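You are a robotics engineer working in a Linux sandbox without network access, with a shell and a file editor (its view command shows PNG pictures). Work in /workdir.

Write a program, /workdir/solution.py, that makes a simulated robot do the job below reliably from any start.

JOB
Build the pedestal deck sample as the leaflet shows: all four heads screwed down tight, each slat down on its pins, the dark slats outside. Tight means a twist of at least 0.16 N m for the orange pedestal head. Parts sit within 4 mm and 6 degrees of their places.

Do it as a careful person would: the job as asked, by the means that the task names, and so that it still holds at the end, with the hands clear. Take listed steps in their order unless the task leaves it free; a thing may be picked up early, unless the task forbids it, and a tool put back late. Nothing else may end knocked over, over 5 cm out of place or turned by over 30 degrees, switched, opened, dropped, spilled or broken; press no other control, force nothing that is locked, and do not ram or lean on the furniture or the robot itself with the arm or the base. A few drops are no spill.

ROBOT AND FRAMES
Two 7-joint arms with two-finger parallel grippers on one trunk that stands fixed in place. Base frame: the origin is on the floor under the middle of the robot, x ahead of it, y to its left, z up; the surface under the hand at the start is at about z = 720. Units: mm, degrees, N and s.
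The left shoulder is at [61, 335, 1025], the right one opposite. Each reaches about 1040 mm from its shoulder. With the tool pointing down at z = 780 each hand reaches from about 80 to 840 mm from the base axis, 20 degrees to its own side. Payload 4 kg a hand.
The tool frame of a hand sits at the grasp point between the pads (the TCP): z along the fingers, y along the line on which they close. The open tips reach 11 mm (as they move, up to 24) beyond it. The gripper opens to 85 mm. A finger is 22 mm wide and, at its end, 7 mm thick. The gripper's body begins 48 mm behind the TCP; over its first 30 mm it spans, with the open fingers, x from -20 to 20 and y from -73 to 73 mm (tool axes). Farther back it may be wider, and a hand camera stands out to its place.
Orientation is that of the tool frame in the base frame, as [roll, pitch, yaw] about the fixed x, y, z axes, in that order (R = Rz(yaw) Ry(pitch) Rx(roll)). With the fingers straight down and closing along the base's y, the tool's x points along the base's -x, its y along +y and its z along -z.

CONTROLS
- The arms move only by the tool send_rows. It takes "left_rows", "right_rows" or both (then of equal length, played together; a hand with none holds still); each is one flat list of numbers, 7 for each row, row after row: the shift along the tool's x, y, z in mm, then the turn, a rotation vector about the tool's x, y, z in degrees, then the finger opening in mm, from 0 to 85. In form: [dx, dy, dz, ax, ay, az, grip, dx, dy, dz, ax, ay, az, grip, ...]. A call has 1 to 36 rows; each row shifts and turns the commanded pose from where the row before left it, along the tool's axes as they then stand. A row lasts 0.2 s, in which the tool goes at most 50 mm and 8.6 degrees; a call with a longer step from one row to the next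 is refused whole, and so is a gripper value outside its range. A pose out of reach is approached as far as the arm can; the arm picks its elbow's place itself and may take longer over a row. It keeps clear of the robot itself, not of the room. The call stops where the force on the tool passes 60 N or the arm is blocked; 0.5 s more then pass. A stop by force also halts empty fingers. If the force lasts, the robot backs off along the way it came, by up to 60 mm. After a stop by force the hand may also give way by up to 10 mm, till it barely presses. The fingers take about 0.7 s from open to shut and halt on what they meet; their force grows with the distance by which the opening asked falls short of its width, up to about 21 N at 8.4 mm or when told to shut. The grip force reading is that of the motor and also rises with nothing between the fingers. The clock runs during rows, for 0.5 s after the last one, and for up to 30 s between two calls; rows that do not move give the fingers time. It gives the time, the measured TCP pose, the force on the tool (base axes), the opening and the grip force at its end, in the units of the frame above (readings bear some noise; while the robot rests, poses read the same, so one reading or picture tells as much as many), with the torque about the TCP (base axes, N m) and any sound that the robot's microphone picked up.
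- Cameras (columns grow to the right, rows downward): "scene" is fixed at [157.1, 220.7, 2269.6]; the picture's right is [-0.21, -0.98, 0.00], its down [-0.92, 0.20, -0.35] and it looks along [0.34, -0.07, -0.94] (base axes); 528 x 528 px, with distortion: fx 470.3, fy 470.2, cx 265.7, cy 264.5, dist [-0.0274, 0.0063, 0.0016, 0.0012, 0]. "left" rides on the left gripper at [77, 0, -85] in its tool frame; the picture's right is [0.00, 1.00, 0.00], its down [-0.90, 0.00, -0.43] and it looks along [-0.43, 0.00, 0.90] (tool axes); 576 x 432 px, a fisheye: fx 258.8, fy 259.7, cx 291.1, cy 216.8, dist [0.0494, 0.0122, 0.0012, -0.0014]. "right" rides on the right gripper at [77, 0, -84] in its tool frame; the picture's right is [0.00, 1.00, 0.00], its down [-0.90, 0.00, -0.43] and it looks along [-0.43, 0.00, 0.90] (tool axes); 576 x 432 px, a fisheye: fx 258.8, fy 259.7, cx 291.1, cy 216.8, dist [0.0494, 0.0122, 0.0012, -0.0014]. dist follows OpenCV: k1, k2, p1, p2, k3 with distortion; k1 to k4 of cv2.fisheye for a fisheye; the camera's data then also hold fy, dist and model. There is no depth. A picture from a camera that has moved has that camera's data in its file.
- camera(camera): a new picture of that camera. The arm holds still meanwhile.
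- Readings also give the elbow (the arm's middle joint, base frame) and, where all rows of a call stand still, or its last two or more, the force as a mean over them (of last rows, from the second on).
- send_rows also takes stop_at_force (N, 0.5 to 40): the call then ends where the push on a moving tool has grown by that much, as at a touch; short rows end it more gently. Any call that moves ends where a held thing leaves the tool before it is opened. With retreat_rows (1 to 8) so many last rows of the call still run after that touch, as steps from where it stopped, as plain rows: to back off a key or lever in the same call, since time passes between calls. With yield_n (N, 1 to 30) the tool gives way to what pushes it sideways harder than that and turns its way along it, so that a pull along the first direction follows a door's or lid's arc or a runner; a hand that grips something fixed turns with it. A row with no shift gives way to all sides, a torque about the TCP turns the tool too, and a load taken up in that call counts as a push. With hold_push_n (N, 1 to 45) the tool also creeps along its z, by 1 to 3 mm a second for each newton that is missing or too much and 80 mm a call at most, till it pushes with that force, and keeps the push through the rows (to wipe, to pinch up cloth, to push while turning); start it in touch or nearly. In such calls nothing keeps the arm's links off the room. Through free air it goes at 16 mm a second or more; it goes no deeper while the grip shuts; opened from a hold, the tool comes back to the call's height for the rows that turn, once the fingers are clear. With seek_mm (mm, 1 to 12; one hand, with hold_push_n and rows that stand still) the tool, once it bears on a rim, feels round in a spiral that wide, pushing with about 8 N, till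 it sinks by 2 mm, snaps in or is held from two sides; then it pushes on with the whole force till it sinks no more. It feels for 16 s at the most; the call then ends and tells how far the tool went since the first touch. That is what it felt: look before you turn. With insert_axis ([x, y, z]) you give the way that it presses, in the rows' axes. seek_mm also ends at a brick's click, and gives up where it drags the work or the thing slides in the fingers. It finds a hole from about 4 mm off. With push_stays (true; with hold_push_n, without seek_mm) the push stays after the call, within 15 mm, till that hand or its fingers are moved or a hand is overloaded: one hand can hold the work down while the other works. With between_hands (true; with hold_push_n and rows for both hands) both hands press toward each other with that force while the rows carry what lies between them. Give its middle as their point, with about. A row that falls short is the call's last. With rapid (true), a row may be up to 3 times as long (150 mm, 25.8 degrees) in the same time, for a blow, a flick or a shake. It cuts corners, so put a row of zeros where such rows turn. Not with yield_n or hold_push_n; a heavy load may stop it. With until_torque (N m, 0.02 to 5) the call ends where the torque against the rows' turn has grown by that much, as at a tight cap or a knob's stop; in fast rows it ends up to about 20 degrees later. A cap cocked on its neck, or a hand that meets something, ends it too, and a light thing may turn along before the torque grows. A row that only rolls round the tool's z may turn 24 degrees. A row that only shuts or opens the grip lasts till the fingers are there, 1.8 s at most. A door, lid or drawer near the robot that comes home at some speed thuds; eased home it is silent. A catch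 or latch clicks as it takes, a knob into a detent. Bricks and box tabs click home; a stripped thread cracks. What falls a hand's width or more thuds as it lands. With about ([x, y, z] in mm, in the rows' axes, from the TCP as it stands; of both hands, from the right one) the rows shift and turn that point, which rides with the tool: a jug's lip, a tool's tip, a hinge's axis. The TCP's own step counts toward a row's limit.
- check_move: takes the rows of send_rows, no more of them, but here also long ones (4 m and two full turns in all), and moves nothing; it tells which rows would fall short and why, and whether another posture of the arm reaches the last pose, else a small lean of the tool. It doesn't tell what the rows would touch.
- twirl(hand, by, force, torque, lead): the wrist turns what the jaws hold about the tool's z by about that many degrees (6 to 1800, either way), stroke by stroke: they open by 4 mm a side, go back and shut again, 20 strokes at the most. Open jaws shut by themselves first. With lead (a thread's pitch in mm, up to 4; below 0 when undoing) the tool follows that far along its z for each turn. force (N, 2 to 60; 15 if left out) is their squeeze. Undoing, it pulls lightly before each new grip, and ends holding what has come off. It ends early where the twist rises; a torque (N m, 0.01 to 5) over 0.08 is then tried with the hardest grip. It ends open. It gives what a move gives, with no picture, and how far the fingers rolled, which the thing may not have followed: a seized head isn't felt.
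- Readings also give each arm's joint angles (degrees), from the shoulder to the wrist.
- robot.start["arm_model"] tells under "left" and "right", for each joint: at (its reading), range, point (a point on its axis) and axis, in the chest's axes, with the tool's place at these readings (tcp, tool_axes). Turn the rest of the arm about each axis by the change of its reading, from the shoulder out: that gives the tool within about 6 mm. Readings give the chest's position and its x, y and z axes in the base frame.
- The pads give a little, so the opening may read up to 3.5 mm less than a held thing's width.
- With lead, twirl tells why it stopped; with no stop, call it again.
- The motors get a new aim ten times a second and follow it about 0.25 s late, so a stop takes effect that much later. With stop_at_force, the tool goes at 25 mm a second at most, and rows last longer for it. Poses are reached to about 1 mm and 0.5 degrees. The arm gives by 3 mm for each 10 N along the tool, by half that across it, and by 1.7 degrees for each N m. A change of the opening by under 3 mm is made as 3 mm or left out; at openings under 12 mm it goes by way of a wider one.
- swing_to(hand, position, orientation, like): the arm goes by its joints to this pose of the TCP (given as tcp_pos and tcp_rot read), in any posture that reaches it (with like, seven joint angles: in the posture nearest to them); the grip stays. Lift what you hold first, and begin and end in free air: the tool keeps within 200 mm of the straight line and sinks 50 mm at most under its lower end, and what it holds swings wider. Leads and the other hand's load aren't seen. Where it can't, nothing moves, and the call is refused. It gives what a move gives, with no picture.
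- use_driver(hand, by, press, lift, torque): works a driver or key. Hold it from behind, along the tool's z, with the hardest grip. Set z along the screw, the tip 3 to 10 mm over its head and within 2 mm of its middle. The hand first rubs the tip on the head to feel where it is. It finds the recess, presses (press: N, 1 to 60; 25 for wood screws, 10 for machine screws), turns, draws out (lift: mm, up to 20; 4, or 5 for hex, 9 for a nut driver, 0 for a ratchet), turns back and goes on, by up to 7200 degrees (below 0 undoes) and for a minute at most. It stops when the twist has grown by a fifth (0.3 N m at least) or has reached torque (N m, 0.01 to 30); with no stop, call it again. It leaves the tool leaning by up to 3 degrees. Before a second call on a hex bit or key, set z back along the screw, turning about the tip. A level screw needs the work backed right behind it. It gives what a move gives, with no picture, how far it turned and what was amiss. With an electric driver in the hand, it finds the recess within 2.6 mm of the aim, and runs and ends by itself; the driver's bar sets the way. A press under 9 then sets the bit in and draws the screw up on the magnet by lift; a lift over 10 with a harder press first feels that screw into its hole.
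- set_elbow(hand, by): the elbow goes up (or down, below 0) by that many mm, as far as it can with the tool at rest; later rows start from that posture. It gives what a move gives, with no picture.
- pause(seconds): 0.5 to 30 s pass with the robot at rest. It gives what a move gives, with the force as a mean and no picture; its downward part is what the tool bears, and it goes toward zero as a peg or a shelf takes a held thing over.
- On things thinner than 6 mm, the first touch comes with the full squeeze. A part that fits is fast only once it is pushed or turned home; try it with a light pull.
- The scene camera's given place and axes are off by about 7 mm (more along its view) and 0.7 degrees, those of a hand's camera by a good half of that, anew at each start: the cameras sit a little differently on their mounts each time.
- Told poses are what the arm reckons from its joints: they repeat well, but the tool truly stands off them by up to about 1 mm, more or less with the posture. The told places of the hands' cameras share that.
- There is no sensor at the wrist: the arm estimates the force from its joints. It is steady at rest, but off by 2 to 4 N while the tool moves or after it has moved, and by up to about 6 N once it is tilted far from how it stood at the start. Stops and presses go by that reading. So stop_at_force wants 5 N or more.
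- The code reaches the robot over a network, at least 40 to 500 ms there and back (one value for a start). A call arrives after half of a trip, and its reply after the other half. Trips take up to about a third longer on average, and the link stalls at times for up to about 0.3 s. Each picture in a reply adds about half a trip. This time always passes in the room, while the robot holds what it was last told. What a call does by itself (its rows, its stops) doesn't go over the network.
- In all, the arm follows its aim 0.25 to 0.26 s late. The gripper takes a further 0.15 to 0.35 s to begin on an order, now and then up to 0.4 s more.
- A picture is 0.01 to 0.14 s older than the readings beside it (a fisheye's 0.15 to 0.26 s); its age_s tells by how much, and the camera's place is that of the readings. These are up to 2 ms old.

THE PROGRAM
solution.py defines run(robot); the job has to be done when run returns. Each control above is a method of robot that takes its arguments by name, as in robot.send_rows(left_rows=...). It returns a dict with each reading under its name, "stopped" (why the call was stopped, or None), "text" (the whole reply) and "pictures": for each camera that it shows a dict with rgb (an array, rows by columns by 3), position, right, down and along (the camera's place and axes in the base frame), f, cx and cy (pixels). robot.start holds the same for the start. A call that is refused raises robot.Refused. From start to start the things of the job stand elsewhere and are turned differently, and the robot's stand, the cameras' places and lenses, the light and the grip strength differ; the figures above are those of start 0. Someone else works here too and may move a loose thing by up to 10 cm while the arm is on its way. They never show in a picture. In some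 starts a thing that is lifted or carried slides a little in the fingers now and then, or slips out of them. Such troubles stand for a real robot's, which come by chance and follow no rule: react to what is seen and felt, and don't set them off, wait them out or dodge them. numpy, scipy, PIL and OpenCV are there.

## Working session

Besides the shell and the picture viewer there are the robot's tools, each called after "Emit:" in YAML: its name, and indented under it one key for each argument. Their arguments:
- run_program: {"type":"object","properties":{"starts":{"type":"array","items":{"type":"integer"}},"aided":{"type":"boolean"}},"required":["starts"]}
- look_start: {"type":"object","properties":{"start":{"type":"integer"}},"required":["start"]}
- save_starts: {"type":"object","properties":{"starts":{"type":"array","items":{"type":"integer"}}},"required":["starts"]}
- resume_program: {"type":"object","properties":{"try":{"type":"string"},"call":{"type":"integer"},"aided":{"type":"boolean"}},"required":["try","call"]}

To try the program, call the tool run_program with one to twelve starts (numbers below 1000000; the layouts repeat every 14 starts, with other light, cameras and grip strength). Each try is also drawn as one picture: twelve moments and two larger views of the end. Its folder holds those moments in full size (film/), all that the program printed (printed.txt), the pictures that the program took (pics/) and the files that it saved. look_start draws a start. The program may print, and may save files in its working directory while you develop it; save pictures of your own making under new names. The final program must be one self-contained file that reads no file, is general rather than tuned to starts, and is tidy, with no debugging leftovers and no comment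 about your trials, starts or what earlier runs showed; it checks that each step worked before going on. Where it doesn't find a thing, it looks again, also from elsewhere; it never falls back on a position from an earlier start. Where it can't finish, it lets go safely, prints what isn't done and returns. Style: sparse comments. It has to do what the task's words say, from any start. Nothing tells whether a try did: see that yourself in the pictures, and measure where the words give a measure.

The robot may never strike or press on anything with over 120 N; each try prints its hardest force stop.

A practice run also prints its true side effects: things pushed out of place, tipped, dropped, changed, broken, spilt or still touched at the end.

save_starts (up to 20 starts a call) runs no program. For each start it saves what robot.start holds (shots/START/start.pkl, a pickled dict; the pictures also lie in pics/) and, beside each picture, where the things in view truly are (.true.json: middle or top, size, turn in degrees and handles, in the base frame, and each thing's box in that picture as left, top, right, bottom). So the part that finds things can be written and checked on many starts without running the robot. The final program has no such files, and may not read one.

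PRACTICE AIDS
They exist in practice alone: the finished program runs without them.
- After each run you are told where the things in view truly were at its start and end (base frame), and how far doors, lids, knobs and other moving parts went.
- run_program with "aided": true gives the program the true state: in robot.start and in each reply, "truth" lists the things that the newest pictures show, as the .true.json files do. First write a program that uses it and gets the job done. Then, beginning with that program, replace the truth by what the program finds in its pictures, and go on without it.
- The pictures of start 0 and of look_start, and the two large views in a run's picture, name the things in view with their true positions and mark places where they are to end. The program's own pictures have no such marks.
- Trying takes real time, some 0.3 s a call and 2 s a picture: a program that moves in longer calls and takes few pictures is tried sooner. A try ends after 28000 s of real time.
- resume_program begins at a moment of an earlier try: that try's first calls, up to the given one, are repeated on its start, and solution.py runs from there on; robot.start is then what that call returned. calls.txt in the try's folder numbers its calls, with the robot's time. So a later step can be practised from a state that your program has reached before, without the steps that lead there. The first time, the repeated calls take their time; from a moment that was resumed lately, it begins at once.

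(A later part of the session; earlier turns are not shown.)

Emit:
run_program:
  starts: [126,127,128,129,130,131,132,135,136,137,138,139]

```text
start 126: the program ran to its end; ended at 1738 s after 632 calls; force stops 0; side effects: none; picture: runs/030_start126/film.png
truly, at the start (base frame, mm): black joist pad middle [590.0, -146.0, 735.0], turned -101.0 degrees; black joist pad middle [684.0, -367.0, 735.0], turned 20.0 degrees; black joist pad middle [684.0, -242.0, 735.0], turned 112.0 degrees; black joist pad middle [546.0, -389.0, 735.0], turned 103.0 degrees; aluminum joist middle [673.0, -2.0, 750.0], turned -90.0 degrees; ivory rim board middle [668.0, 688.0, 754.0], turned 0.0 degrees; aluminum joist middle [673.0, -70.0, 750.0], turned -90.0 degrees; ivory rim board middle [668.0, 733.0, 754.0], turned 0.0 degrees; walnut deck slat middle [673.0, 378.0, 741.0], turned 0.0 degrees; sand deck slat middle [673.0, 458.0, 741.0], turned 0.0 degrees; sand deck slat middle [673.0, 618.0, 741.0], turned 0.0 degrees; walnut deck slat middle [673.0, 538.0, 741.0], turned 0.0 degrees; orange pedestal head middle [840.0, -226.0, 753.0], turned -179.0 degrees; orange pedestal head middle [591.0, -238.0, 757.0], turned -159.0 degrees; orange pedestal head middle [793.0, -148.0, 757.0], turned 145.0 degrees; orange pedestal head middle [770.0, -363.0, 757.0], turned -47.0 degrees
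truly, at the end (base frame, mm): black joist pad middle [636.0, 267.0, 790.0], turned 19.0 degrees; black joist pad middle [739.0, 97.0, 790.0], turned 112.0 degrees; black joist pad middle [636.0, 97.0, 790.0], turned 105.0 degrees; aluminum joist middle [688.0, 267.0, 813.0], turned -90.0 degrees; ivory rim board middle [801.0, 182.0, 818.0], turned -90.0 degrees; aluminum joist middle [688.0, 97.0, 813.0], turned -91.0 degrees; ivory rim board middle [574.0, 183.0, 818.0], turned -90.0 degrees; walnut deck slat middle [608.0, 182.0, 832.0], turned -90.0 degrees; sand deck slat middle [714.0, 182.0, 832.0], turned -90.0 degrees; sand deck slat middle [662.0, 182.0, 832.0], turned -90.0 degrees; walnut deck slat middle [767.0, 181.0, 832.0], turned 90.0 degrees; orange pedestal head middle [635.0, 97.0, 782.0], turned -164.0 degrees; orange pedestal head middle [635.0, 267.0, 782.0], turned 147.0 degrees; orange pedestal head middle [739.0, 97.0, 782.0], turned -44.0 degrees; vice screw bar middle [358.0, -580.0, 926.0], turned to -0.0 degrees (shut 0.0, open 200.0); vice jaw middle [433.0, -580.0, 950.0], slid to -0.0 (shut 0.0, open 80.0)
truly, parts that move: vice screw bar turns from 0 (shut) to 200 (open) degrees: -0 at the start, -0 to -0 on the way, -0 at the end; vice jaw slides from 0 (shut) to 80 (open) mm: -0 at the start, -0 to -0 on the way, -0 at the end
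Trouble: a rim does not sit right.
Trouble: a rim does not sit right.
Trouble: a rim does not sit right.
Trouble: a rim lies awkwardly.
Trouble: a rim does not sit right.
Trouble: a rim does not sit right.
Trouble: a rim lies awkwardly.
Trouble: a rim does not sit right.
Trouble: a rim does not sit right.
Trouble: a rim lies awkwardly.
The deck sample is built.

start 127: the program ran to its end; ended at 1291 s after 608 calls; force stops 0; side effects: none; picture: runs/030_start127/film.png
truly, at the start (base frame, mm): black joist pad middle [728.0, -315.0, 735.0], turned 145.0 degrees; black joist pad middle [770.0, -396.0, 732.0], turned 159.0 degrees; black joist pad middle [831.0, -278.0, 735.0], turned -157.0 degrees; black joist pad middle [590.0, -384.0, 735.0], turned 66.0 degrees; aluminum joist middle [739.0, -18.0, 750.0], turned -92.0 degrees; ivory rim board middle [718.0, 688.0, 754.0], turned 0.0 degrees; aluminum joist middle [723.0, -70.0, 750.0], turned -90.0 degrees; ivory rim board middle [718.0, 733.0, 754.0], turned 0.0 degrees; walnut deck slat middle [676.0, 386.0, 741.0], turned 0.0 degrees; sand deck slat middle [723.0, 458.0, 741.0], turned 0.0 degrees; sand deck slat middle [723.0, 618.0, 741.0], turned 0.0 degrees; walnut deck slat middle [723.0, 538.0, 741.0], turned 0.0 degrees; orange pedestal head middle [549.0, 8.0, 754.0], turned -51.0 degrees; orange pedestal head middle [583.0, -177.0, 757.0], turned 158.0 degrees; orange pedestal head middle [552.0, 100.0, 755.0], turned 175.0 degrees; orange pedestal head middle [678.0, -208.0, 757.0], turned 5.0 degrees
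truly, at the end (base frame, mm): black joist pad middle [686.0, 98.0, 790.0], turned 174.0 degrees; black joist pad middle [687.0, 267.0, 790.0], turned -159.0 degrees; aluminum joist middle [737.0, 97.0, 813.0], turned -90.0 degrees; ivory rim board middle [851.0, 182.0, 818.0], turned -90.0 degrees; aluminum joist middle [737.0, 267.0, 813.0], turned -90.0 degrees; ivory rim board middle [624.0, 182.0, 818.0], turned -90.0 degrees; walnut deck slat middle [657.0, 182.0, 832.0], turned -90.0 degrees; sand deck slat middle [711.0, 182.0, 832.0], turned -90.0 degrees; sand deck slat middle [764.0, 181.0, 832.0], turned -90.0 degrees; walnut deck slat middle [816.0, 182.0, 832.0], turned 90.0 degrees; orange pedestal head middle [790.0, 97.0, 782.0], turned 57.0 degrees; orange pedestal head middle [686.0, 267.0, 782.0], turned -180.0 degrees; orange pedestal head middle [686.0, 97.0, 782.0], turned 7.0 degrees; vice screw bar middle [408.0, -580.0, 926.0], turned to -0.0 degrees (shut 0.0, open 200.0); vice jaw middle [482.0, -580.0, 950.0], slid to -0.0 (shut 0.0, open 80.0)
truly, parts that move: vice screw bar turns from 0 (shut) to 200 (open) degrees: -0 at the start, -0 to -0 on the way, -0 at the end; vice jaw slides from 0 (shut) to 80 (open) mm: -0 at the start, -0 to -0 on the way, -0 at the end
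Trouble: the fingers did not get round a pad.
The deck sample is built.

start 128: the program ran to its end; ended at 1131 s after 511 calls; force stops 0; side effects: none; picture: runs/030_start128/film.png
truly, at the start (base frame, mm): black joist pad middle [667.0, -177.0, 735.0], turned -139.0 degrees; black joist pad middle [576.0, -379.0, 735.0], turned -5.0 degrees; black joist pad middle [795.0, -166.0, 735.0], turned 42.0 degrees; black joist pad middle [807.0, -260.0, 735.0], turned -48.0 degrees; aluminum joist middle [673.0, -2.0, 750.0], turned -90.0 degrees; ivory rim board middle [668.0, 688.0, 754.0], turned 0.0 degrees; aluminum joist middle [673.0, -70.0, 750.0], turned -90.0 degrees; ivory rim board middle [668.0, 733.0, 754.0], turned 0.0 degrees; walnut deck slat middle [673.0, 378.0, 741.0], turned 0.0 degrees; sand deck slat middle [673.0, 458.0, 741.0], turned 0.0 degrees; sand deck slat middle [673.0, 618.0, 741.0], turned 0.0 degrees; walnut deck slat middle [673.0, 538.0, 741.0], turned 0.0 degrees; orange pedestal head middle [518.0, -162.0, 757.0], turned -8.0 degrees; orange pedestal head middle [526.0, -266.0, 757.0], turned -174.0 degrees; orange pedestal head middle [654.0, -260.0, 757.0], turned 78.0 degrees; orange pedestal head middle [745.0, -381.0, 757.0], turned 22.0 degrees
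truly, at the end (base frame, mm): black joist pad middle [741.0, 98.0, 790.0], turned -5.0 degrees; black joist pad middle [636.0, 268.0, 790.0], turned 38.0 degrees; black joist pad middle [637.0, 98.0, 790.0], turned -46.0 degrees; aluminum joist middle [688.0, 269.0, 813.0], turned -90.0 degrees; ivory rim board middle [803.0, 185.0, 818.0], turned -90.0 degrees; aluminum joist middle [689.0, 99.0, 813.0], turned -90.0 degrees; ivory rim board middle [574.0, 182.0, 818.0], turned -90.0 degrees; walnut deck slat middle [609.0, 183.0, 832.0], turned -89.0 degrees; sand deck slat middle [714.0, 185.0, 832.0], turned -90.0 degrees; sand deck slat middle [662.0, 184.0, 832.0], turned -90.0 degrees; walnut deck slat middle [767.0, 185.0, 832.0], turned 91.0 degrees; orange pedestal head middle [740.0, 98.0, 782.0], turned -176.0 degrees; orange pedestal head middle [636.0, 268.0, 782.0], turned 80.0 degrees; orange pedestal head middle [636.0, 98.0, 782.0], turned 23.0 degrees; vice screw bar middle [358.0, -580.0, 926.0], turned to -0.0 degrees (shut 0.0, open 200.0); vice jaw middle [432.0, -580.0, 950.0], slid to -0.0 (shut 0.0, open 80.0)
truly, parts that move: vice screw bar turns from 0 (shut) to 200 (open) degrees: -0 at the start, -0 to -0 on the way, -0 at the end; vice jaw slides from 0 (shut) to 80 (open) mm: -0 at the start, -0 to -0 on the way, -0 at the end
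Trouble: a joist left the fingers.
The deck sample is built.

start 129: the program ran to its end; ended at 1129 s after 507 calls; force stops 0; side effects: none; picture: runs/030_start129/film.png
truly, at the start (base frame, mm): black joist pad middle [738.0, -323.0, 735.0], turned -162.0 degrees; black joist pad middle [641.0, -379.0, 735.0], turned 25.0 degrees; black joist pad middle [805.0, -160.0, 735.0], turned 149.0 degrees; black joist pad middle [816.0, -274.0, 735.0], turned -9.0 degrees; aluminum joist middle [637.0, -6.0, 750.0], turned 98.0 degrees; ivory rim board middle [668.0, 688.0, 754.0], turned 0.0 degrees; aluminum joist middle [673.0, -70.0, 750.0], turned -90.0 degrees; ivory rim board middle [668.0, 733.0, 754.0], turned 0.0 degrees; walnut deck slat middle [673.0, 378.0, 741.0], turned 0.0 degrees; sand deck slat middle [673.0, 458.0, 741.0], turned 0.0 degrees; sand deck slat middle [673.0, 618.0, 741.0], turned 0.0 degrees; walnut deck slat middle [673.0, 538.0, 741.0], turned 0.0 degrees; orange pedestal head middle [575.0, -133.0, 757.0], turned -113.0 degrees; orange pedestal head middle [589.0, -235.0, 757.0], turned -127.0 degrees; orange pedestal head middle [550.0, -355.0, 757.0], turned -60.0 degrees; orange pedestal head middle [685.0, -239.0, 757.0], turned 129.0 degrees
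truly, at the end (base frame, mm): black joist pad middle [740.0, 97.0, 790.0], turned 24.0 degrees; black joist pad middle [637.0, 267.0, 790.0], turned 149.0 degrees; black joist pad middle [636.0, 97.0, 790.0], turned -10.0 degrees; aluminum joist middle [690.0, 267.0, 813.0], turned 90.0 degrees; ivory rim board middle [803.0, 181.0, 818.0], turned -90.0 degrees; aluminum joist middle [689.0, 97.0, 813.0], turned -90.0 degrees; ivory rim board middle [575.0, 184.0, 818.0], turned -90.0 degrees; walnut deck slat middle [768.0, 182.0, 832.0], turned 90.0 degrees; sand deck slat middle [716.0, 182.0, 832.0], turned -91.0 degrees; sand deck slat middle [663.0, 183.0, 832.0], turned -90.0 degrees; walnut deck slat middle [610.0, 182.0, 832.0], turned -90.0 degrees; orange pedestal head middle [740.0, 97.0, 782.0], turned -121.0 degrees; orange pedestal head middle [637.0, 267.0, 782.0], turned -60.0 degrees; orange pedestal head middle [636.0, 97.0, 782.0], turned 129.0 degrees; vice screw bar middle [358.0, -580.0, 926.0], turned to -0.0 degrees (shut 0.0, open 200.0); vice jaw middle [432.0, -580.0, 950.0], slid to -0.0 (shut 0.0, open 80.0)
truly, parts that move: vice screw bar turns from 0 (shut) to 200 (open) degrees: -0 at the start, -0 to -0 on the way, -0 at the end; vice jaw slides from 0 (shut) to 80 (open) mm: -0 at the start, -0 to -0 on the way, -0 at the end
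Trouble: the fingers did not get round a pad.
Trouble: a joist left the fingers.
The deck sample is built.

start 130: the program ran to its end; ended at 1464 s after 672 calls; force stops 0; side effects: none; picture: runs/030_start130/film.png
truly, at the start (base frame, mm): black joist pad middle [561.0, -364.0, 735.0], turned -180.0 degrees; black joist pad middle [546.0, -142.0, 735.0], turned -51.0 degrees; black joist pad middle [689.0, -234.0, 735.0], turned 126.0 degrees; black joist pad middle [827.0, -232.0, 733.0], turned -24.0 degrees; aluminum joist middle [542.0, 144.0, 750.0], turned -178.0 degrees; ivory rim board middle [668.0, 688.0, 754.0], turned 0.0 degrees; aluminum joist middle [703.0, -5.0, 750.0], turned -100.0 degrees; ivory rim board middle [668.0, 733.0, 754.0], turned 0.0 degrees; walnut deck slat middle [673.0, 378.0, 741.0], turned 0.0 degrees; sand deck slat middle [673.0, 458.0, 741.0], turned 0.0 degrees; sand deck slat middle [673.0, 618.0, 741.0], turned 0.0 degrees; walnut deck slat middle [673.0, 538.0, 741.0], turned 0.0 degrees; orange pedestal head middle [669.0, -133.0, 757.0], turned -163.0 degrees; orange pedestal head middle [691.0, -367.0, 757.0], turned 3.0 degrees; orange pedestal head middle [842.0, -153.0, 752.0], turned -80.0 degrees; orange pedestal head middle [768.0, -373.0, 757.0], turned -2.0 degrees
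truly, at the end (base frame, mm): black joist pad middle [634.0, 267.0, 790.0], turned 179.0 degrees; black joist pad middle [635.0, 98.0, 790.0], turned -19.0 degrees; aluminum joist middle [688.0, 99.0, 813.0], turned -89.0 degrees; ivory rim board middle [801.0, 185.0, 818.0], turned 91.0 degrees; aluminum joist middle [686.0, 268.0, 813.0], turned -89.0 degrees; ivory rim board middle [574.0, 183.0, 818.0], turned -89.0 degrees; walnut deck slat middle [767.0, 184.0, 832.0], turned 91.0 degrees; sand deck slat middle [715.0, 184.0, 832.0], turned -89.0 degrees; sand deck slat middle [661.0, 183.0, 832.0], turned -89.0 degrees; walnut deck slat middle [608.0, 182.0, 832.0], turned -89.0 degrees; orange pedestal head middle [636.0, 98.0, 782.0], turned -78.0 degrees; orange pedestal head middle [634.0, 268.0, 782.0], turned -1.0 degrees; vice screw bar middle [358.0, -580.0, 926.0], turned to -0.0 degrees (shut 0.0, open 200.0); vice jaw middle [432.0, -580.0, 950.0], slid to -0.0 (shut 0.0, open 80.0)
truly, parts that move: vice screw bar turns from 0 (shut) to 200 (open) degrees: -0 at the start, -0 to -0 on the way, -0 at the end; vice jaw slides from 0 (shut) to 80 (open) mm: -0 at the start, -0 to -0 on the way, -0 at the end
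Trouble: a head left the fingers.
Trouble: a head is not where it was.
Trouble: a rim does not sit right.
Trouble: a rim does not sit right.
Trouble: a rim lies awkwardly.
Trouble: a walnut left the fingers.
Trouble: a sand left the fingers.
The deck sample is built.

start 131: the program ran to its end; ended at 1177 s after 544 calls; force stops 0; side effects: none; picture: runs/030_start131/film.png
truly, at the start (base frame, mm): black joist pad middle [529.0, -293.0, 735.0], turned 171.0 degrees; black joist pad middle [646.0, -370.0, 735.0], turned -177.0 degrees; black joist pad middle [551.0, -185.0, 735.0], turned -158.0 degrees; black joist pad middle [736.0, -247.0, 735.0], turned -91.0 degrees; aluminum joist middle [724.0, -2.0, 750.0], turned 89.0 degrees; ivory rim board middle [668.0, 688.0, 754.0], turned 0.0 degrees; aluminum joist middle [673.0, -70.0, 750.0], turned -90.0 degrees; ivory rim board middle [668.0, 733.0, 754.0], turned 0.0 degrees; walnut deck slat middle [622.0, 373.0, 741.0], turned -172.0 degrees; sand deck slat middle [673.0, 458.0, 741.0], turned 0.0 degrees; sand deck slat middle [673.0, 618.0, 741.0], turned 0.0 degrees; walnut deck slat middle [673.0, 538.0, 741.0], turned 0.0 degrees; orange pedestal head middle [841.0, -250.0, 753.0], turned 13.0 degrees; orange pedestal head middle [692.0, -151.0, 757.0], turned -162.0 degrees; orange pedestal head middle [747.0, -366.0, 757.0], turned 109.0 degrees; orange pedestal head middle [668.0, -242.0, 757.0], turned 180.0 degrees
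truly, at the end (base frame, mm): black joist pad middle [740.0, 98.0, 790.0], turned 173.0 degrees; black joist pad middle [636.0, 97.0, 790.0], turned -176.0 degrees; aluminum joist middle [688.0, 98.0, 813.0], turned 90.0 degrees; ivory rim board middle [802.0, 183.0, 818.0], turned -90.0 degrees; aluminum joist middle [688.0, 268.0, 813.0], turned -90.0 degrees; ivory rim board middle [574.0, 183.0, 818.0], turned -90.0 degrees; walnut deck slat middle [609.0, 182.0, 832.0], turned 91.0 degrees; sand deck slat middle [661.0, 183.0, 832.0], turned -90.0 degrees; sand deck slat middle [714.0, 183.0, 832.0], turned -90.0 degrees; walnut deck slat middle [767.0, 183.0, 832.0], turned 90.0 degrees; orange pedestal head middle [636.0, 97.0, 782.0], turned 30.0 degrees; orange pedestal head middle [740.0, 98.0, 782.0], turned -177.0 degrees; vice screw bar middle [358.0, -580.0, 926.0], turned to -0.0 degrees (shut 0.0, open 200.0); vice jaw middle [432.0, -580.0, 950.0], slid to -0.0 (shut 0.0, open 80.0)
truly, parts that move: vice screw bar turns from 0 (shut) to 200 (open) degrees: -0 at the start, -0 to -0 on the way, -0 at the end; vice jaw slides from 0 (shut) to 80 (open) mm: -0 at the start, -0 to -0 on the way, -0 at the end
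The deck sample is built.

start 132: the program ran to its end; ended at 1374 s after 549 calls; force stops 0; side effects: none; picture: runs/030_start132/film.png
truly, at the start (base frame, mm): black joist pad middle [577.0, -365.0, 735.0], turned -99.0 degrees; black joist pad middle [686.0, -396.0, 732.0], turned 16.0 degrees; black joist pad middle [825.0, -153.0, 734.0], turned 117.0 degrees; black joist pad middle [675.0, -226.0, 735.0], turned 180.0 degrees; aluminum joist middle [673.0, -2.0, 750.0], turned -90.0 degrees; ivory rim board middle [668.0, 688.0, 754.0], turned 0.0 degrees; aluminum joist middle [673.0, -70.0, 750.0], turned -90.0 degrees; ivory rim board middle [668.0, 733.0, 754.0], turned 0.0 degrees; walnut deck slat middle [673.0, 378.0, 741.0], turned 0.0 degrees; sand deck slat middle [673.0, 458.0, 741.0], turned 0.0 degrees; sand deck slat middle [673.0, 618.0, 741.0], turned 0.0 degrees; walnut deck slat middle [673.0, 538.0, 741.0], turned 0.0 degrees; orange pedestal head middle [516.0, -142.0, 757.0], turned -50.0 degrees; orange pedestal head middle [771.0, -350.0, 757.0], turned -48.0 degrees; orange pedestal head middle [559.0, -233.0, 757.0], turned 142.0 degrees; orange pedestal head middle [679.0, -152.0, 757.0], turned -106.0 degrees
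truly, at the end (base frame, mm): black joist pad middle [741.0, 98.0, 790.0], turned -100.0 degrees; black joist pad middle [636.0, 267.0, 790.0], turned 0.0 degrees; black joist pad middle [637.0, 97.0, 790.0], turned 121.0 degrees; aluminum joist middle [688.0, 267.0, 813.0], turned -90.0 degrees; ivory rim board middle [802.0, 182.0, 818.0], turned -90.0 degrees; aluminum joist middle [689.0, 97.0, 813.0], turned -90.0 degrees; ivory rim board middle [574.0, 183.0, 818.0], turned -90.0 degrees; walnut deck slat middle [608.0, 181.0, 832.0], turned -90.0 degrees; sand deck slat middle [714.0, 183.0, 832.0], turned -90.0 degrees; sand deck slat middle [662.0, 182.0, 832.0], turned -90.0 degrees; walnut deck slat middle [767.0, 182.0, 832.0], turned 90.0 degrees; orange pedestal head middle [636.0, 97.0, 782.0], turned -46.0 degrees; orange pedestal head middle [740.0, 97.0, 782.0], turned 145.0 degrees; orange pedestal head middle [636.0, 267.0, 782.0], turned -102.0 degrees; vice screw bar middle [358.0, -580.0, 926.0], turned to -0.0 degrees (shut 0.0, open 200.0); vice jaw middle [432.0, -580.0, 950.0], slid to -0.0 (shut 0.0, open 80.0)
truly, parts that move: vice screw bar turns from 0 (shut) to 200 (open) degrees: -0 at the start, -0 to -0 on the way, -0 at the end; vice jaw slides from 0 (shut) to 80 (open) mm: -0 at the start, -0 to -0 on the way, -0 at the end
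Trouble: a head left the fingers.
The deck sample is built.

start 135: the program ran to its end; ended at 1171 s after 501 calls; force stops 0; side effects: none; picture: runs/030_start135/film.png
truly, at the start (base frame, mm): black joist pad middle [520.0, -321.0, 735.0], turned 143.0 degrees; black joist pad middle [645.0, -391.0, 734.0], turned -168.0 degrees; black joist pad middle [804.0, -159.0, 735.0], turned 82.0 degrees; black joist pad middle [652.0, -321.0, 735.0], turned -175.0 degrees; aluminum joist middle [817.0, 9.0, 750.0], turned -91.0 degrees; ivory rim board middle [668.0, 688.0, 754.0], turned 0.0 degrees; aluminum joist middle [673.0, -70.0, 750.0], turned -90.0 degrees; ivory rim board middle [668.0, 733.0, 754.0], turned 0.0 degrees; walnut deck slat middle [673.0, 378.0, 741.0], turned 0.0 degrees; sand deck slat middle [673.0, 458.0, 741.0], turned 0.0 degrees; sand deck slat middle [673.0, 618.0, 741.0], turned 0.0 degrees; walnut deck slat middle [673.0, 538.0, 741.0], turned 0.0 degrees; orange pedestal head middle [583.0, -142.0, 757.0], turned 41.0 degrees; orange pedestal head middle [573.0, -242.0, 757.0], turned 180.0 degrees; orange pedestal head middle [767.0, -329.0, 757.0], turned 10.0 degrees; orange pedestal head middle [713.0, -186.0, 757.0], turned -115.0 degrees
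truly, at the end (base frame, mm): black joist pad middle [637.0, 99.0, 790.0], turned 178.0 degrees; black joist pad middle [636.0, 267.0, 790.0], turned 83.0 degrees; black joist pad middle [741.0, 98.0, 790.0], turned -174.0 degrees; aluminum joist middle [688.0, 98.0, 813.0], turned -90.0 degrees; ivory rim board middle [803.0, 184.0, 818.0], turned -90.0 degrees; aluminum joist middle [689.0, 268.0, 813.0], turned -90.0 degrees; ivory rim board middle [575.0, 182.0, 818.0], turned -90.0 degrees; walnut deck slat middle [609.0, 182.0, 832.0], turned -90.0 degrees; sand deck slat middle [716.0, 184.0, 832.0], turned -91.0 degrees; sand deck slat middle [663.0, 183.0, 832.0], turned -90.0 degrees; walnut deck slat middle [768.0, 182.0, 832.0], turned 90.0 degrees; orange pedestal head middle [740.0, 98.0, 782.0], turned -179.0 degrees; orange pedestal head middle [636.0, 98.0, 782.0], turned 11.0 degrees; orange pedestal head middle [636.0, 268.0, 782.0], turned -114.0 degrees; vice screw bar middle [358.0, -580.0, 926.0], turned to -0.0 degrees (shut 0.0, open 200.0); vice jaw middle [432.0, -580.0, 950.0], slid to -0.0 (shut 0.0, open 80.0)
truly, parts that move: vice screw bar turns from 0 (shut) to 200 (open) degrees: -0 at the start, -0 to -0 on the way, -0 at the end; vice jaw slides from 0 (shut) to 80 (open) mm: -0 at the start, -0 to -0 on the way, -0 at the end
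Trouble: a head is not where it was.
The deck sample is built.

start 136: the program ran to its end; ended at 1149 s after 545 calls; force stops 0; side effects: none; picture: runs/030_start136/film.png
truly, at the start (base frame, mm): black joist pad middle [539.0, -266.0, 735.0], turned 177.0 degrees; black joist pad middle [690.0, -366.0, 735.0], turned -61.0 degrees; black joist pad middle [780.0, -332.0, 735.0], turned 111.0 degrees; black joist pad middle [825.0, -227.0, 735.0], turned -112.0 degrees; aluminum joist middle [673.0, -2.0, 750.0], turned -90.0 degrees; ivory rim board middle [668.0, 688.0, 754.0], turned 0.0 degrees; aluminum joist middle [673.0, -70.0, 750.0], turned -90.0 degrees; ivory rim board middle [668.0, 733.0, 754.0], turned 0.0 degrees; walnut deck slat middle [673.0, 378.0, 741.0], turned 0.0 degrees; sand deck slat middle [624.0, 471.0, 741.0], turned -2.0 degrees; sand deck slat middle [673.0, 618.0, 741.0], turned 0.0 degrees; walnut deck slat middle [673.0, 538.0, 741.0], turned 0.0 degrees; orange pedestal head middle [517.0, -182.0, 757.0], turned 69.0 degrees; orange pedestal head middle [694.0, -144.0, 757.0], turned 15.0 degrees; orange pedestal head middle [785.0, -127.0, 757.0], turned -93.0 degrees; orange pedestal head middle [579.0, -363.0, 757.0], turned 155.0 degrees
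truly, at the end (base frame, mm): black joist pad middle [637.0, 98.0, 790.0], turned -114.0 degrees; aluminum joist middle [689.0, 268.0, 813.0], turned -90.0 degrees; ivory rim board middle [803.0, 183.0, 818.0], turned -90.0 degrees; aluminum joist middle [689.0, 98.0, 813.0], turned -90.0 degrees; ivory rim board middle [575.0, 184.0, 818.0], turned -90.0 degrees; walnut deck slat middle [610.0, 182.0, 832.0], turned -90.0 degrees; sand deck slat middle [663.0, 183.0, 832.0], turned -90.0 degrees; sand deck slat middle [715.0, 184.0, 832.0], turned -90.0 degrees; walnut deck slat middle [768.0, 183.0, 832.0], turned 90.0 degrees; vice screw bar middle [358.0, -580.0, 926.0], turned to -0.0 degrees (shut 0.0, open 200.0); vice jaw middle [433.0, -580.0, 950.0], slid to -0.0 (shut 0.0, open 80.0)
truly, parts that move: vice screw bar turns from 0 (shut) to 200 (open) degrees: -0 at the start, -0 to -0 on the way, -0 at the end; vice jaw slides from 0 (shut) to 80 (open) mm: -0 at the start, -0 to -0 on the way, -0 at the end
The deck sample is built.

start 137: the program ran to its end; ended at 1167 s after 534 calls; force stops 0; side effects: none; picture: runs/030_start137/film.png
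truly, at the start (base frame, mm): black joist pad middle [526.0, -381.0, 735.0], turned 179.0 degrees; black joist pad middle [681.0, -395.0, 732.0], turned -119.0 degrees; black joist pad middle [763.0, -152.0, 735.0], turned -90.0 degrees; black joist pad middle [809.0, -223.0, 735.0], turned 65.0 degrees; aluminum joist middle [673.0, -2.0, 750.0], turned -90.0 degrees; ivory rim board middle [668.0, 688.0, 754.0], turned 0.0 degrees; aluminum joist middle [673.0, -70.0, 750.0], turned -90.0 degrees; ivory rim board middle [668.0, 733.0, 754.0], turned 0.0 degrees; walnut deck slat middle [673.0, 378.0, 741.0], turned 0.0 degrees; sand deck slat middle [673.0, 458.0, 741.0], turned 0.0 degrees; sand deck slat middle [673.0, 618.0, 741.0], turned 0.0 degrees; walnut deck slat middle [639.0, 539.0, 741.0], turned -178.0 degrees; orange pedestal head middle [532.0, -137.0, 757.0], turned -47.0 degrees; orange pedestal head middle [786.0, -349.0, 757.0], turned 149.0 degrees; orange pedestal head middle [657.0, -169.0, 757.0], turned -90.0 degrees; orange pedestal head middle [647.0, -278.0, 757.0], turned 11.0 degrees
truly, at the end (base frame, mm): black joist pad middle [637.0, 98.0, 790.0], turned -133.0 degrees; black joist pad middle [740.0, 98.0, 790.0], turned -90.0 degrees; aluminum joist middle [689.0, 267.0, 813.0], turned -90.0 degrees; ivory rim board middle [803.0, 182.0, 818.0], turned -90.0 degrees; aluminum joist middle [689.0, 98.0, 813.0], turned -90.0 degrees; ivory rim board middle [575.0, 183.0, 818.0], turned -90.0 degrees; walnut deck slat middle [610.0, 183.0, 832.0], turned -90.0 degrees; sand deck slat middle [715.0, 183.0, 832.0], turned -90.0 degrees; sand deck slat middle [663.0, 183.0, 832.0], turned -90.0 degrees; walnut deck slat middle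 [768.0, 182.0, 832.0], turned -90.0 degrees; orange pedestal head middle [636.0, 98.0, 782.0], turned 150.0 degrees; orange pedestal head middle [740.0, 97.0, 782.0], turned -88.0 degrees; orange pedestal head middle [637.0, 268.0, 782.0], turned 12.0 degrees; vice screw bar middle [358.0, -580.0, 926.0], turned to -0.0 degrees (shut 0.0, open 200.0); vice jaw middle [432.0, -580.0, 950.0], slid to -0.0 (shut 0.0, open 80.0)
truly, parts that move: vice screw bar turns from 0 (shut) to 200 (open) degrees: -0 at the start, -0 to -0 on the way, -0 at the end; vice jaw slides from 0 (shut) to 80 (open) mm: -0 at the start, -0 to -0 on the way, -0 at the end
Trouble: a pad lies otherwise than it seemed.
Trouble: a joist left the fingers.
Trouble: a walnut left the fingers.
The deck sample is built.

start 138: the program ran to its end; ended at 1115 s after 486 calls; force stops 0; side effects: none; picture: runs/030_start138/film.png
truly, at the start (base frame, mm): black joist pad middle [554.0, -331.0, 735.0], turned -19.0 degrees; black joist pad middle [699.0, -373.0, 735.0], turned -75.0 degrees; black joist pad middle [789.0, -336.0, 735.0], turned 128.0 degrees; black joist pad middle [830.0, -187.0, 732.0], turned -165.0 degrees; aluminum joist middle [833.0, -12.0, 749.0], turned -92.0 degrees; ivory rim board middle [668.0, 688.0, 754.0], turned 0.0 degrees; aluminum joist middle [673.0, -70.0, 750.0], turned -90.0 degrees; ivory rim board middle [668.0, 733.0, 754.0], turned 0.0 degrees; walnut deck slat middle [673.0, 378.0, 741.0], turned 0.0 degrees; sand deck slat middle [673.0, 458.0, 741.0], turned 0.0 degrees; sand deck slat middle [673.0, 618.0, 741.0], turned 0.0 degrees; walnut deck slat middle [673.0, 538.0, 741.0], turned 0.0 degrees; orange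 pedestal head middle [573.0, -152.0, 757.0], turned 180.0 degrees; orange pedestal head middle [556.0, -242.0, 757.0], turned 24.0 degrees; orange pedestal head middle [716.0, -140.0, 757.0], turned -179.0 degrees; orange pedestal head middle [668.0, -242.0, 757.0], turned 180.0 degrees
truly, at the end (base frame, mm): black joist pad middle [740.0, 98.0, 790.0], turned -75.0 degrees; black joist pad middle [637.0, 97.0, 790.0], turned -165.0 degrees; aluminum joist middle [688.0, 97.0, 813.0], turned -90.0 degrees; ivory rim board middle [803.0, 183.0, 818.0], turned -90.0 degrees; aluminum joist middle [689.0, 268.0, 813.0], turned -90.0 degrees; ivory rim board middle [575.0, 184.0, 818.0], turned -90.0 degrees; walnut deck slat middle [609.0, 183.0, 832.0], turned -90.0 degrees; sand deck slat middle [715.0, 183.0, 832.0], turned -91.0 degrees; sand deck slat middle [662.0, 183.0, 832.0], turned -90.0 degrees; walnut deck slat middle [768.0, 183.0, 832.0], turned 90.0 degrees; orange pedestal head middle [740.0, 98.0, 782.0], turned 26.0 degrees; orange pedestal head middle [636.0, 268.0, 782.0], turned -178.0 degrees; orange pedestal head middle [636.0, 98.0, 782.0], turned -179.0 degrees; vice screw bar middle [358.0, -580.0, 926.0], turned to -0.0 degrees (shut 0.0, open 200.0); vice jaw middle [432.0, -580.0, 950.0], slid to -0.0 (shut 0.0, open 80.0)
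truly, parts that move: vice screw bar turns from 0 (shut) to 200 (open) degrees: -0 at the start, -0 to -0 on the way, -0 at the end; vice jaw slides from 0 (shut) to 80 (open) mm: -0 at the start, -0 to -0 on the way, -0 at the end
The deck sample is built.

start 139: the program ran to its end; ended at 1146 s after 519 calls; force stops 0; side effects: none; picture: runs/030_start139/film.png
truly, at the start (base frame, mm): black joist pad middle [548.0, -318.0, 735.0], turned 41.0 degrees; black joist pad middle [756.0, -391.0, 734.0], turned -111.0 degrees; black joist pad middle [829.0, -270.0, 733.0], turned 16.0 degrees; black joist pad middle [518.0, -155.0, 735.0], turned -89.0 degrees; aluminum joist middle [720.0, 2.0, 750.0], turned 92.0 degrees; ivory rim board middle [668.0, 688.0, 754.0], turned 0.0 degrees; aluminum joist middle [683.0, -66.0, 750.0], turned 89.0 degrees; ivory rim board middle [668.0, 733.0, 754.0], turned 0.0 degrees; walnut deck slat middle [526.0, 262.0, 741.0], turned 86.0 degrees; sand deck slat middle [673.0, 458.0, 741.0], turned 0.0 degrees; sand deck slat middle [673.0, 618.0, 741.0], turned 0.0 degrees; walnut deck slat middle [673.0, 538.0, 741.0], turned 0.0 degrees; orange pedestal head middle [525.0, 61.0, 757.0], turned -67.0 degrees; orange pedestal head middle [527.0, -227.0, 757.0], turned 108.0 degrees; orange pedestal head middle [700.0, -229.0, 757.0], turned -34.0 degrees; orange pedestal head middle [553.0, -407.0, 752.0], turned -66.0 degrees
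truly, at the end (base frame, mm): black joist pad middle [741.0, 98.0, 790.0], turned 43.0 degrees; black joist pad middle [636.0, 97.0, 790.0], turned -123.0 degrees; black joist pad middle [636.0, 267.0, 790.0], turned 14.0 degrees; aluminum joist middle [689.0, 268.0, 813.0], turned 90.0 degrees; ivory rim board middle [804.0, 182.0, 818.0], turned -90.0 degrees; aluminum joist middle [690.0, 98.0, 813.0], turned 90.0 degrees; ivory rim board middle [575.0, 183.0, 818.0], turned -90.0 degrees; walnut deck slat middle [610.0, 182.0, 832.0], turned 90.0 degrees; sand deck slat middle [717.0, 183.0, 832.0], turned -90.0 degrees; sand deck slat middle [663.0, 183.0, 832.0], turned -90.0 degrees; walnut deck slat middle [769.0, 182.0, 832.0], turned 90.0 degrees; orange pedestal head middle [741.0, 98.0, 782.0], turned 111.0 degrees; orange pedestal head middle [637.0, 268.0, 782.0], turned -30.0 degrees; orange pedestal head middle [637.0, 98.0, 782.0], turned -41.0 degrees; vice screw bar middle [358.0, -580.0, 926.0], turned to -0.0 degrees (shut 0.0, open 200.0); vice jaw middle [432.0, -580.0, 950.0], slid to -0.0 (shut 0.0, open 80.0)
truly, parts that move: vice screw bar turns from 0 (shut) to 200 (open) degrees: -0 at the start, -0 to -0 on the way, -0 at the end; vice jaw slides from 0 (shut) to 80 (open) mm: -0 at the start, -0 to -0 on the way, -0 at the end
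Trouble: a head is not where it was.
Trouble: a head left the fingers.
The deck sample is built.
```

```bash
cd /workdir; cmp solution.py /tmp/solution_030.py && echo same; wc -l solution.py; ls; ls runs | tail -15; cat runs/030_start126/printed.txt | head -80
```

```text
same
1938 solution.py
dbg.txt
dev
pics
runs
shots
solution.py
src
start0
028_start43
028_start80
029_start114
030_start126
030_start127
030_start128
030_start129
030_start130
030_start131
030_start132
030_start135
030_start136
030_start137
030_start138
030_start139
Trouble: a rim does not sit right.
Trouble: a rim does not sit right.
Trouble: a rim does not sit right.
Trouble: a rim lies awkwardly.
Trouble: a rim does not sit right.
Trouble: a rim does not sit right.
Trouble: a rim lies awkwardly.
Trouble: a rim does not sit right.
Trouble: a rim does not sit right.
Trouble: a rim lies awkwardly.
The deck sample is built.
```

```bash
cd /workdir; ls src dev; ls runs/030_start126; ls runs/030_start126/pics | wc -l; grep -n "sit right\|awkwardly" -n solution.py; wc -l runs/030_start126/calls.txt
```

```text
dev:
base0.py
build.sh
cal0.py
cal1.py
cal2.py
cal3.py
cal4.py
cal5.py
cam.py
col.py
col2.py
col3.py
col4.py
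colacc.pkl
dims.py
ev.sh
fp.py
h.py
jc.py
kb.py
lay.py
lg.sh
mock.py
mock2.py
mont.py
mount2L.npy
old
ortho.py
pic.py
rp.py
rs.py
sb.py
sbd.py
sub.py
sv.py
svb.py
t1.py
t2.py
t3.py
worlds.pkl
x_tumble.py

src:
a_geom.py
b_shapes.py
c_vision.py
d_terrain.py
e_find.py
f_arm.py
g_plan.py
h_job.py
z_debug.py
calls.txt
film
film.png
pics
printed.txt
solution.py
278
1620:        raise Trouble(f'a {part.kind} lies awkwardly')
1819:            raise Trouble(f'a {part.kind} does not sit right')
632 runs/030_start126/calls.txt
```

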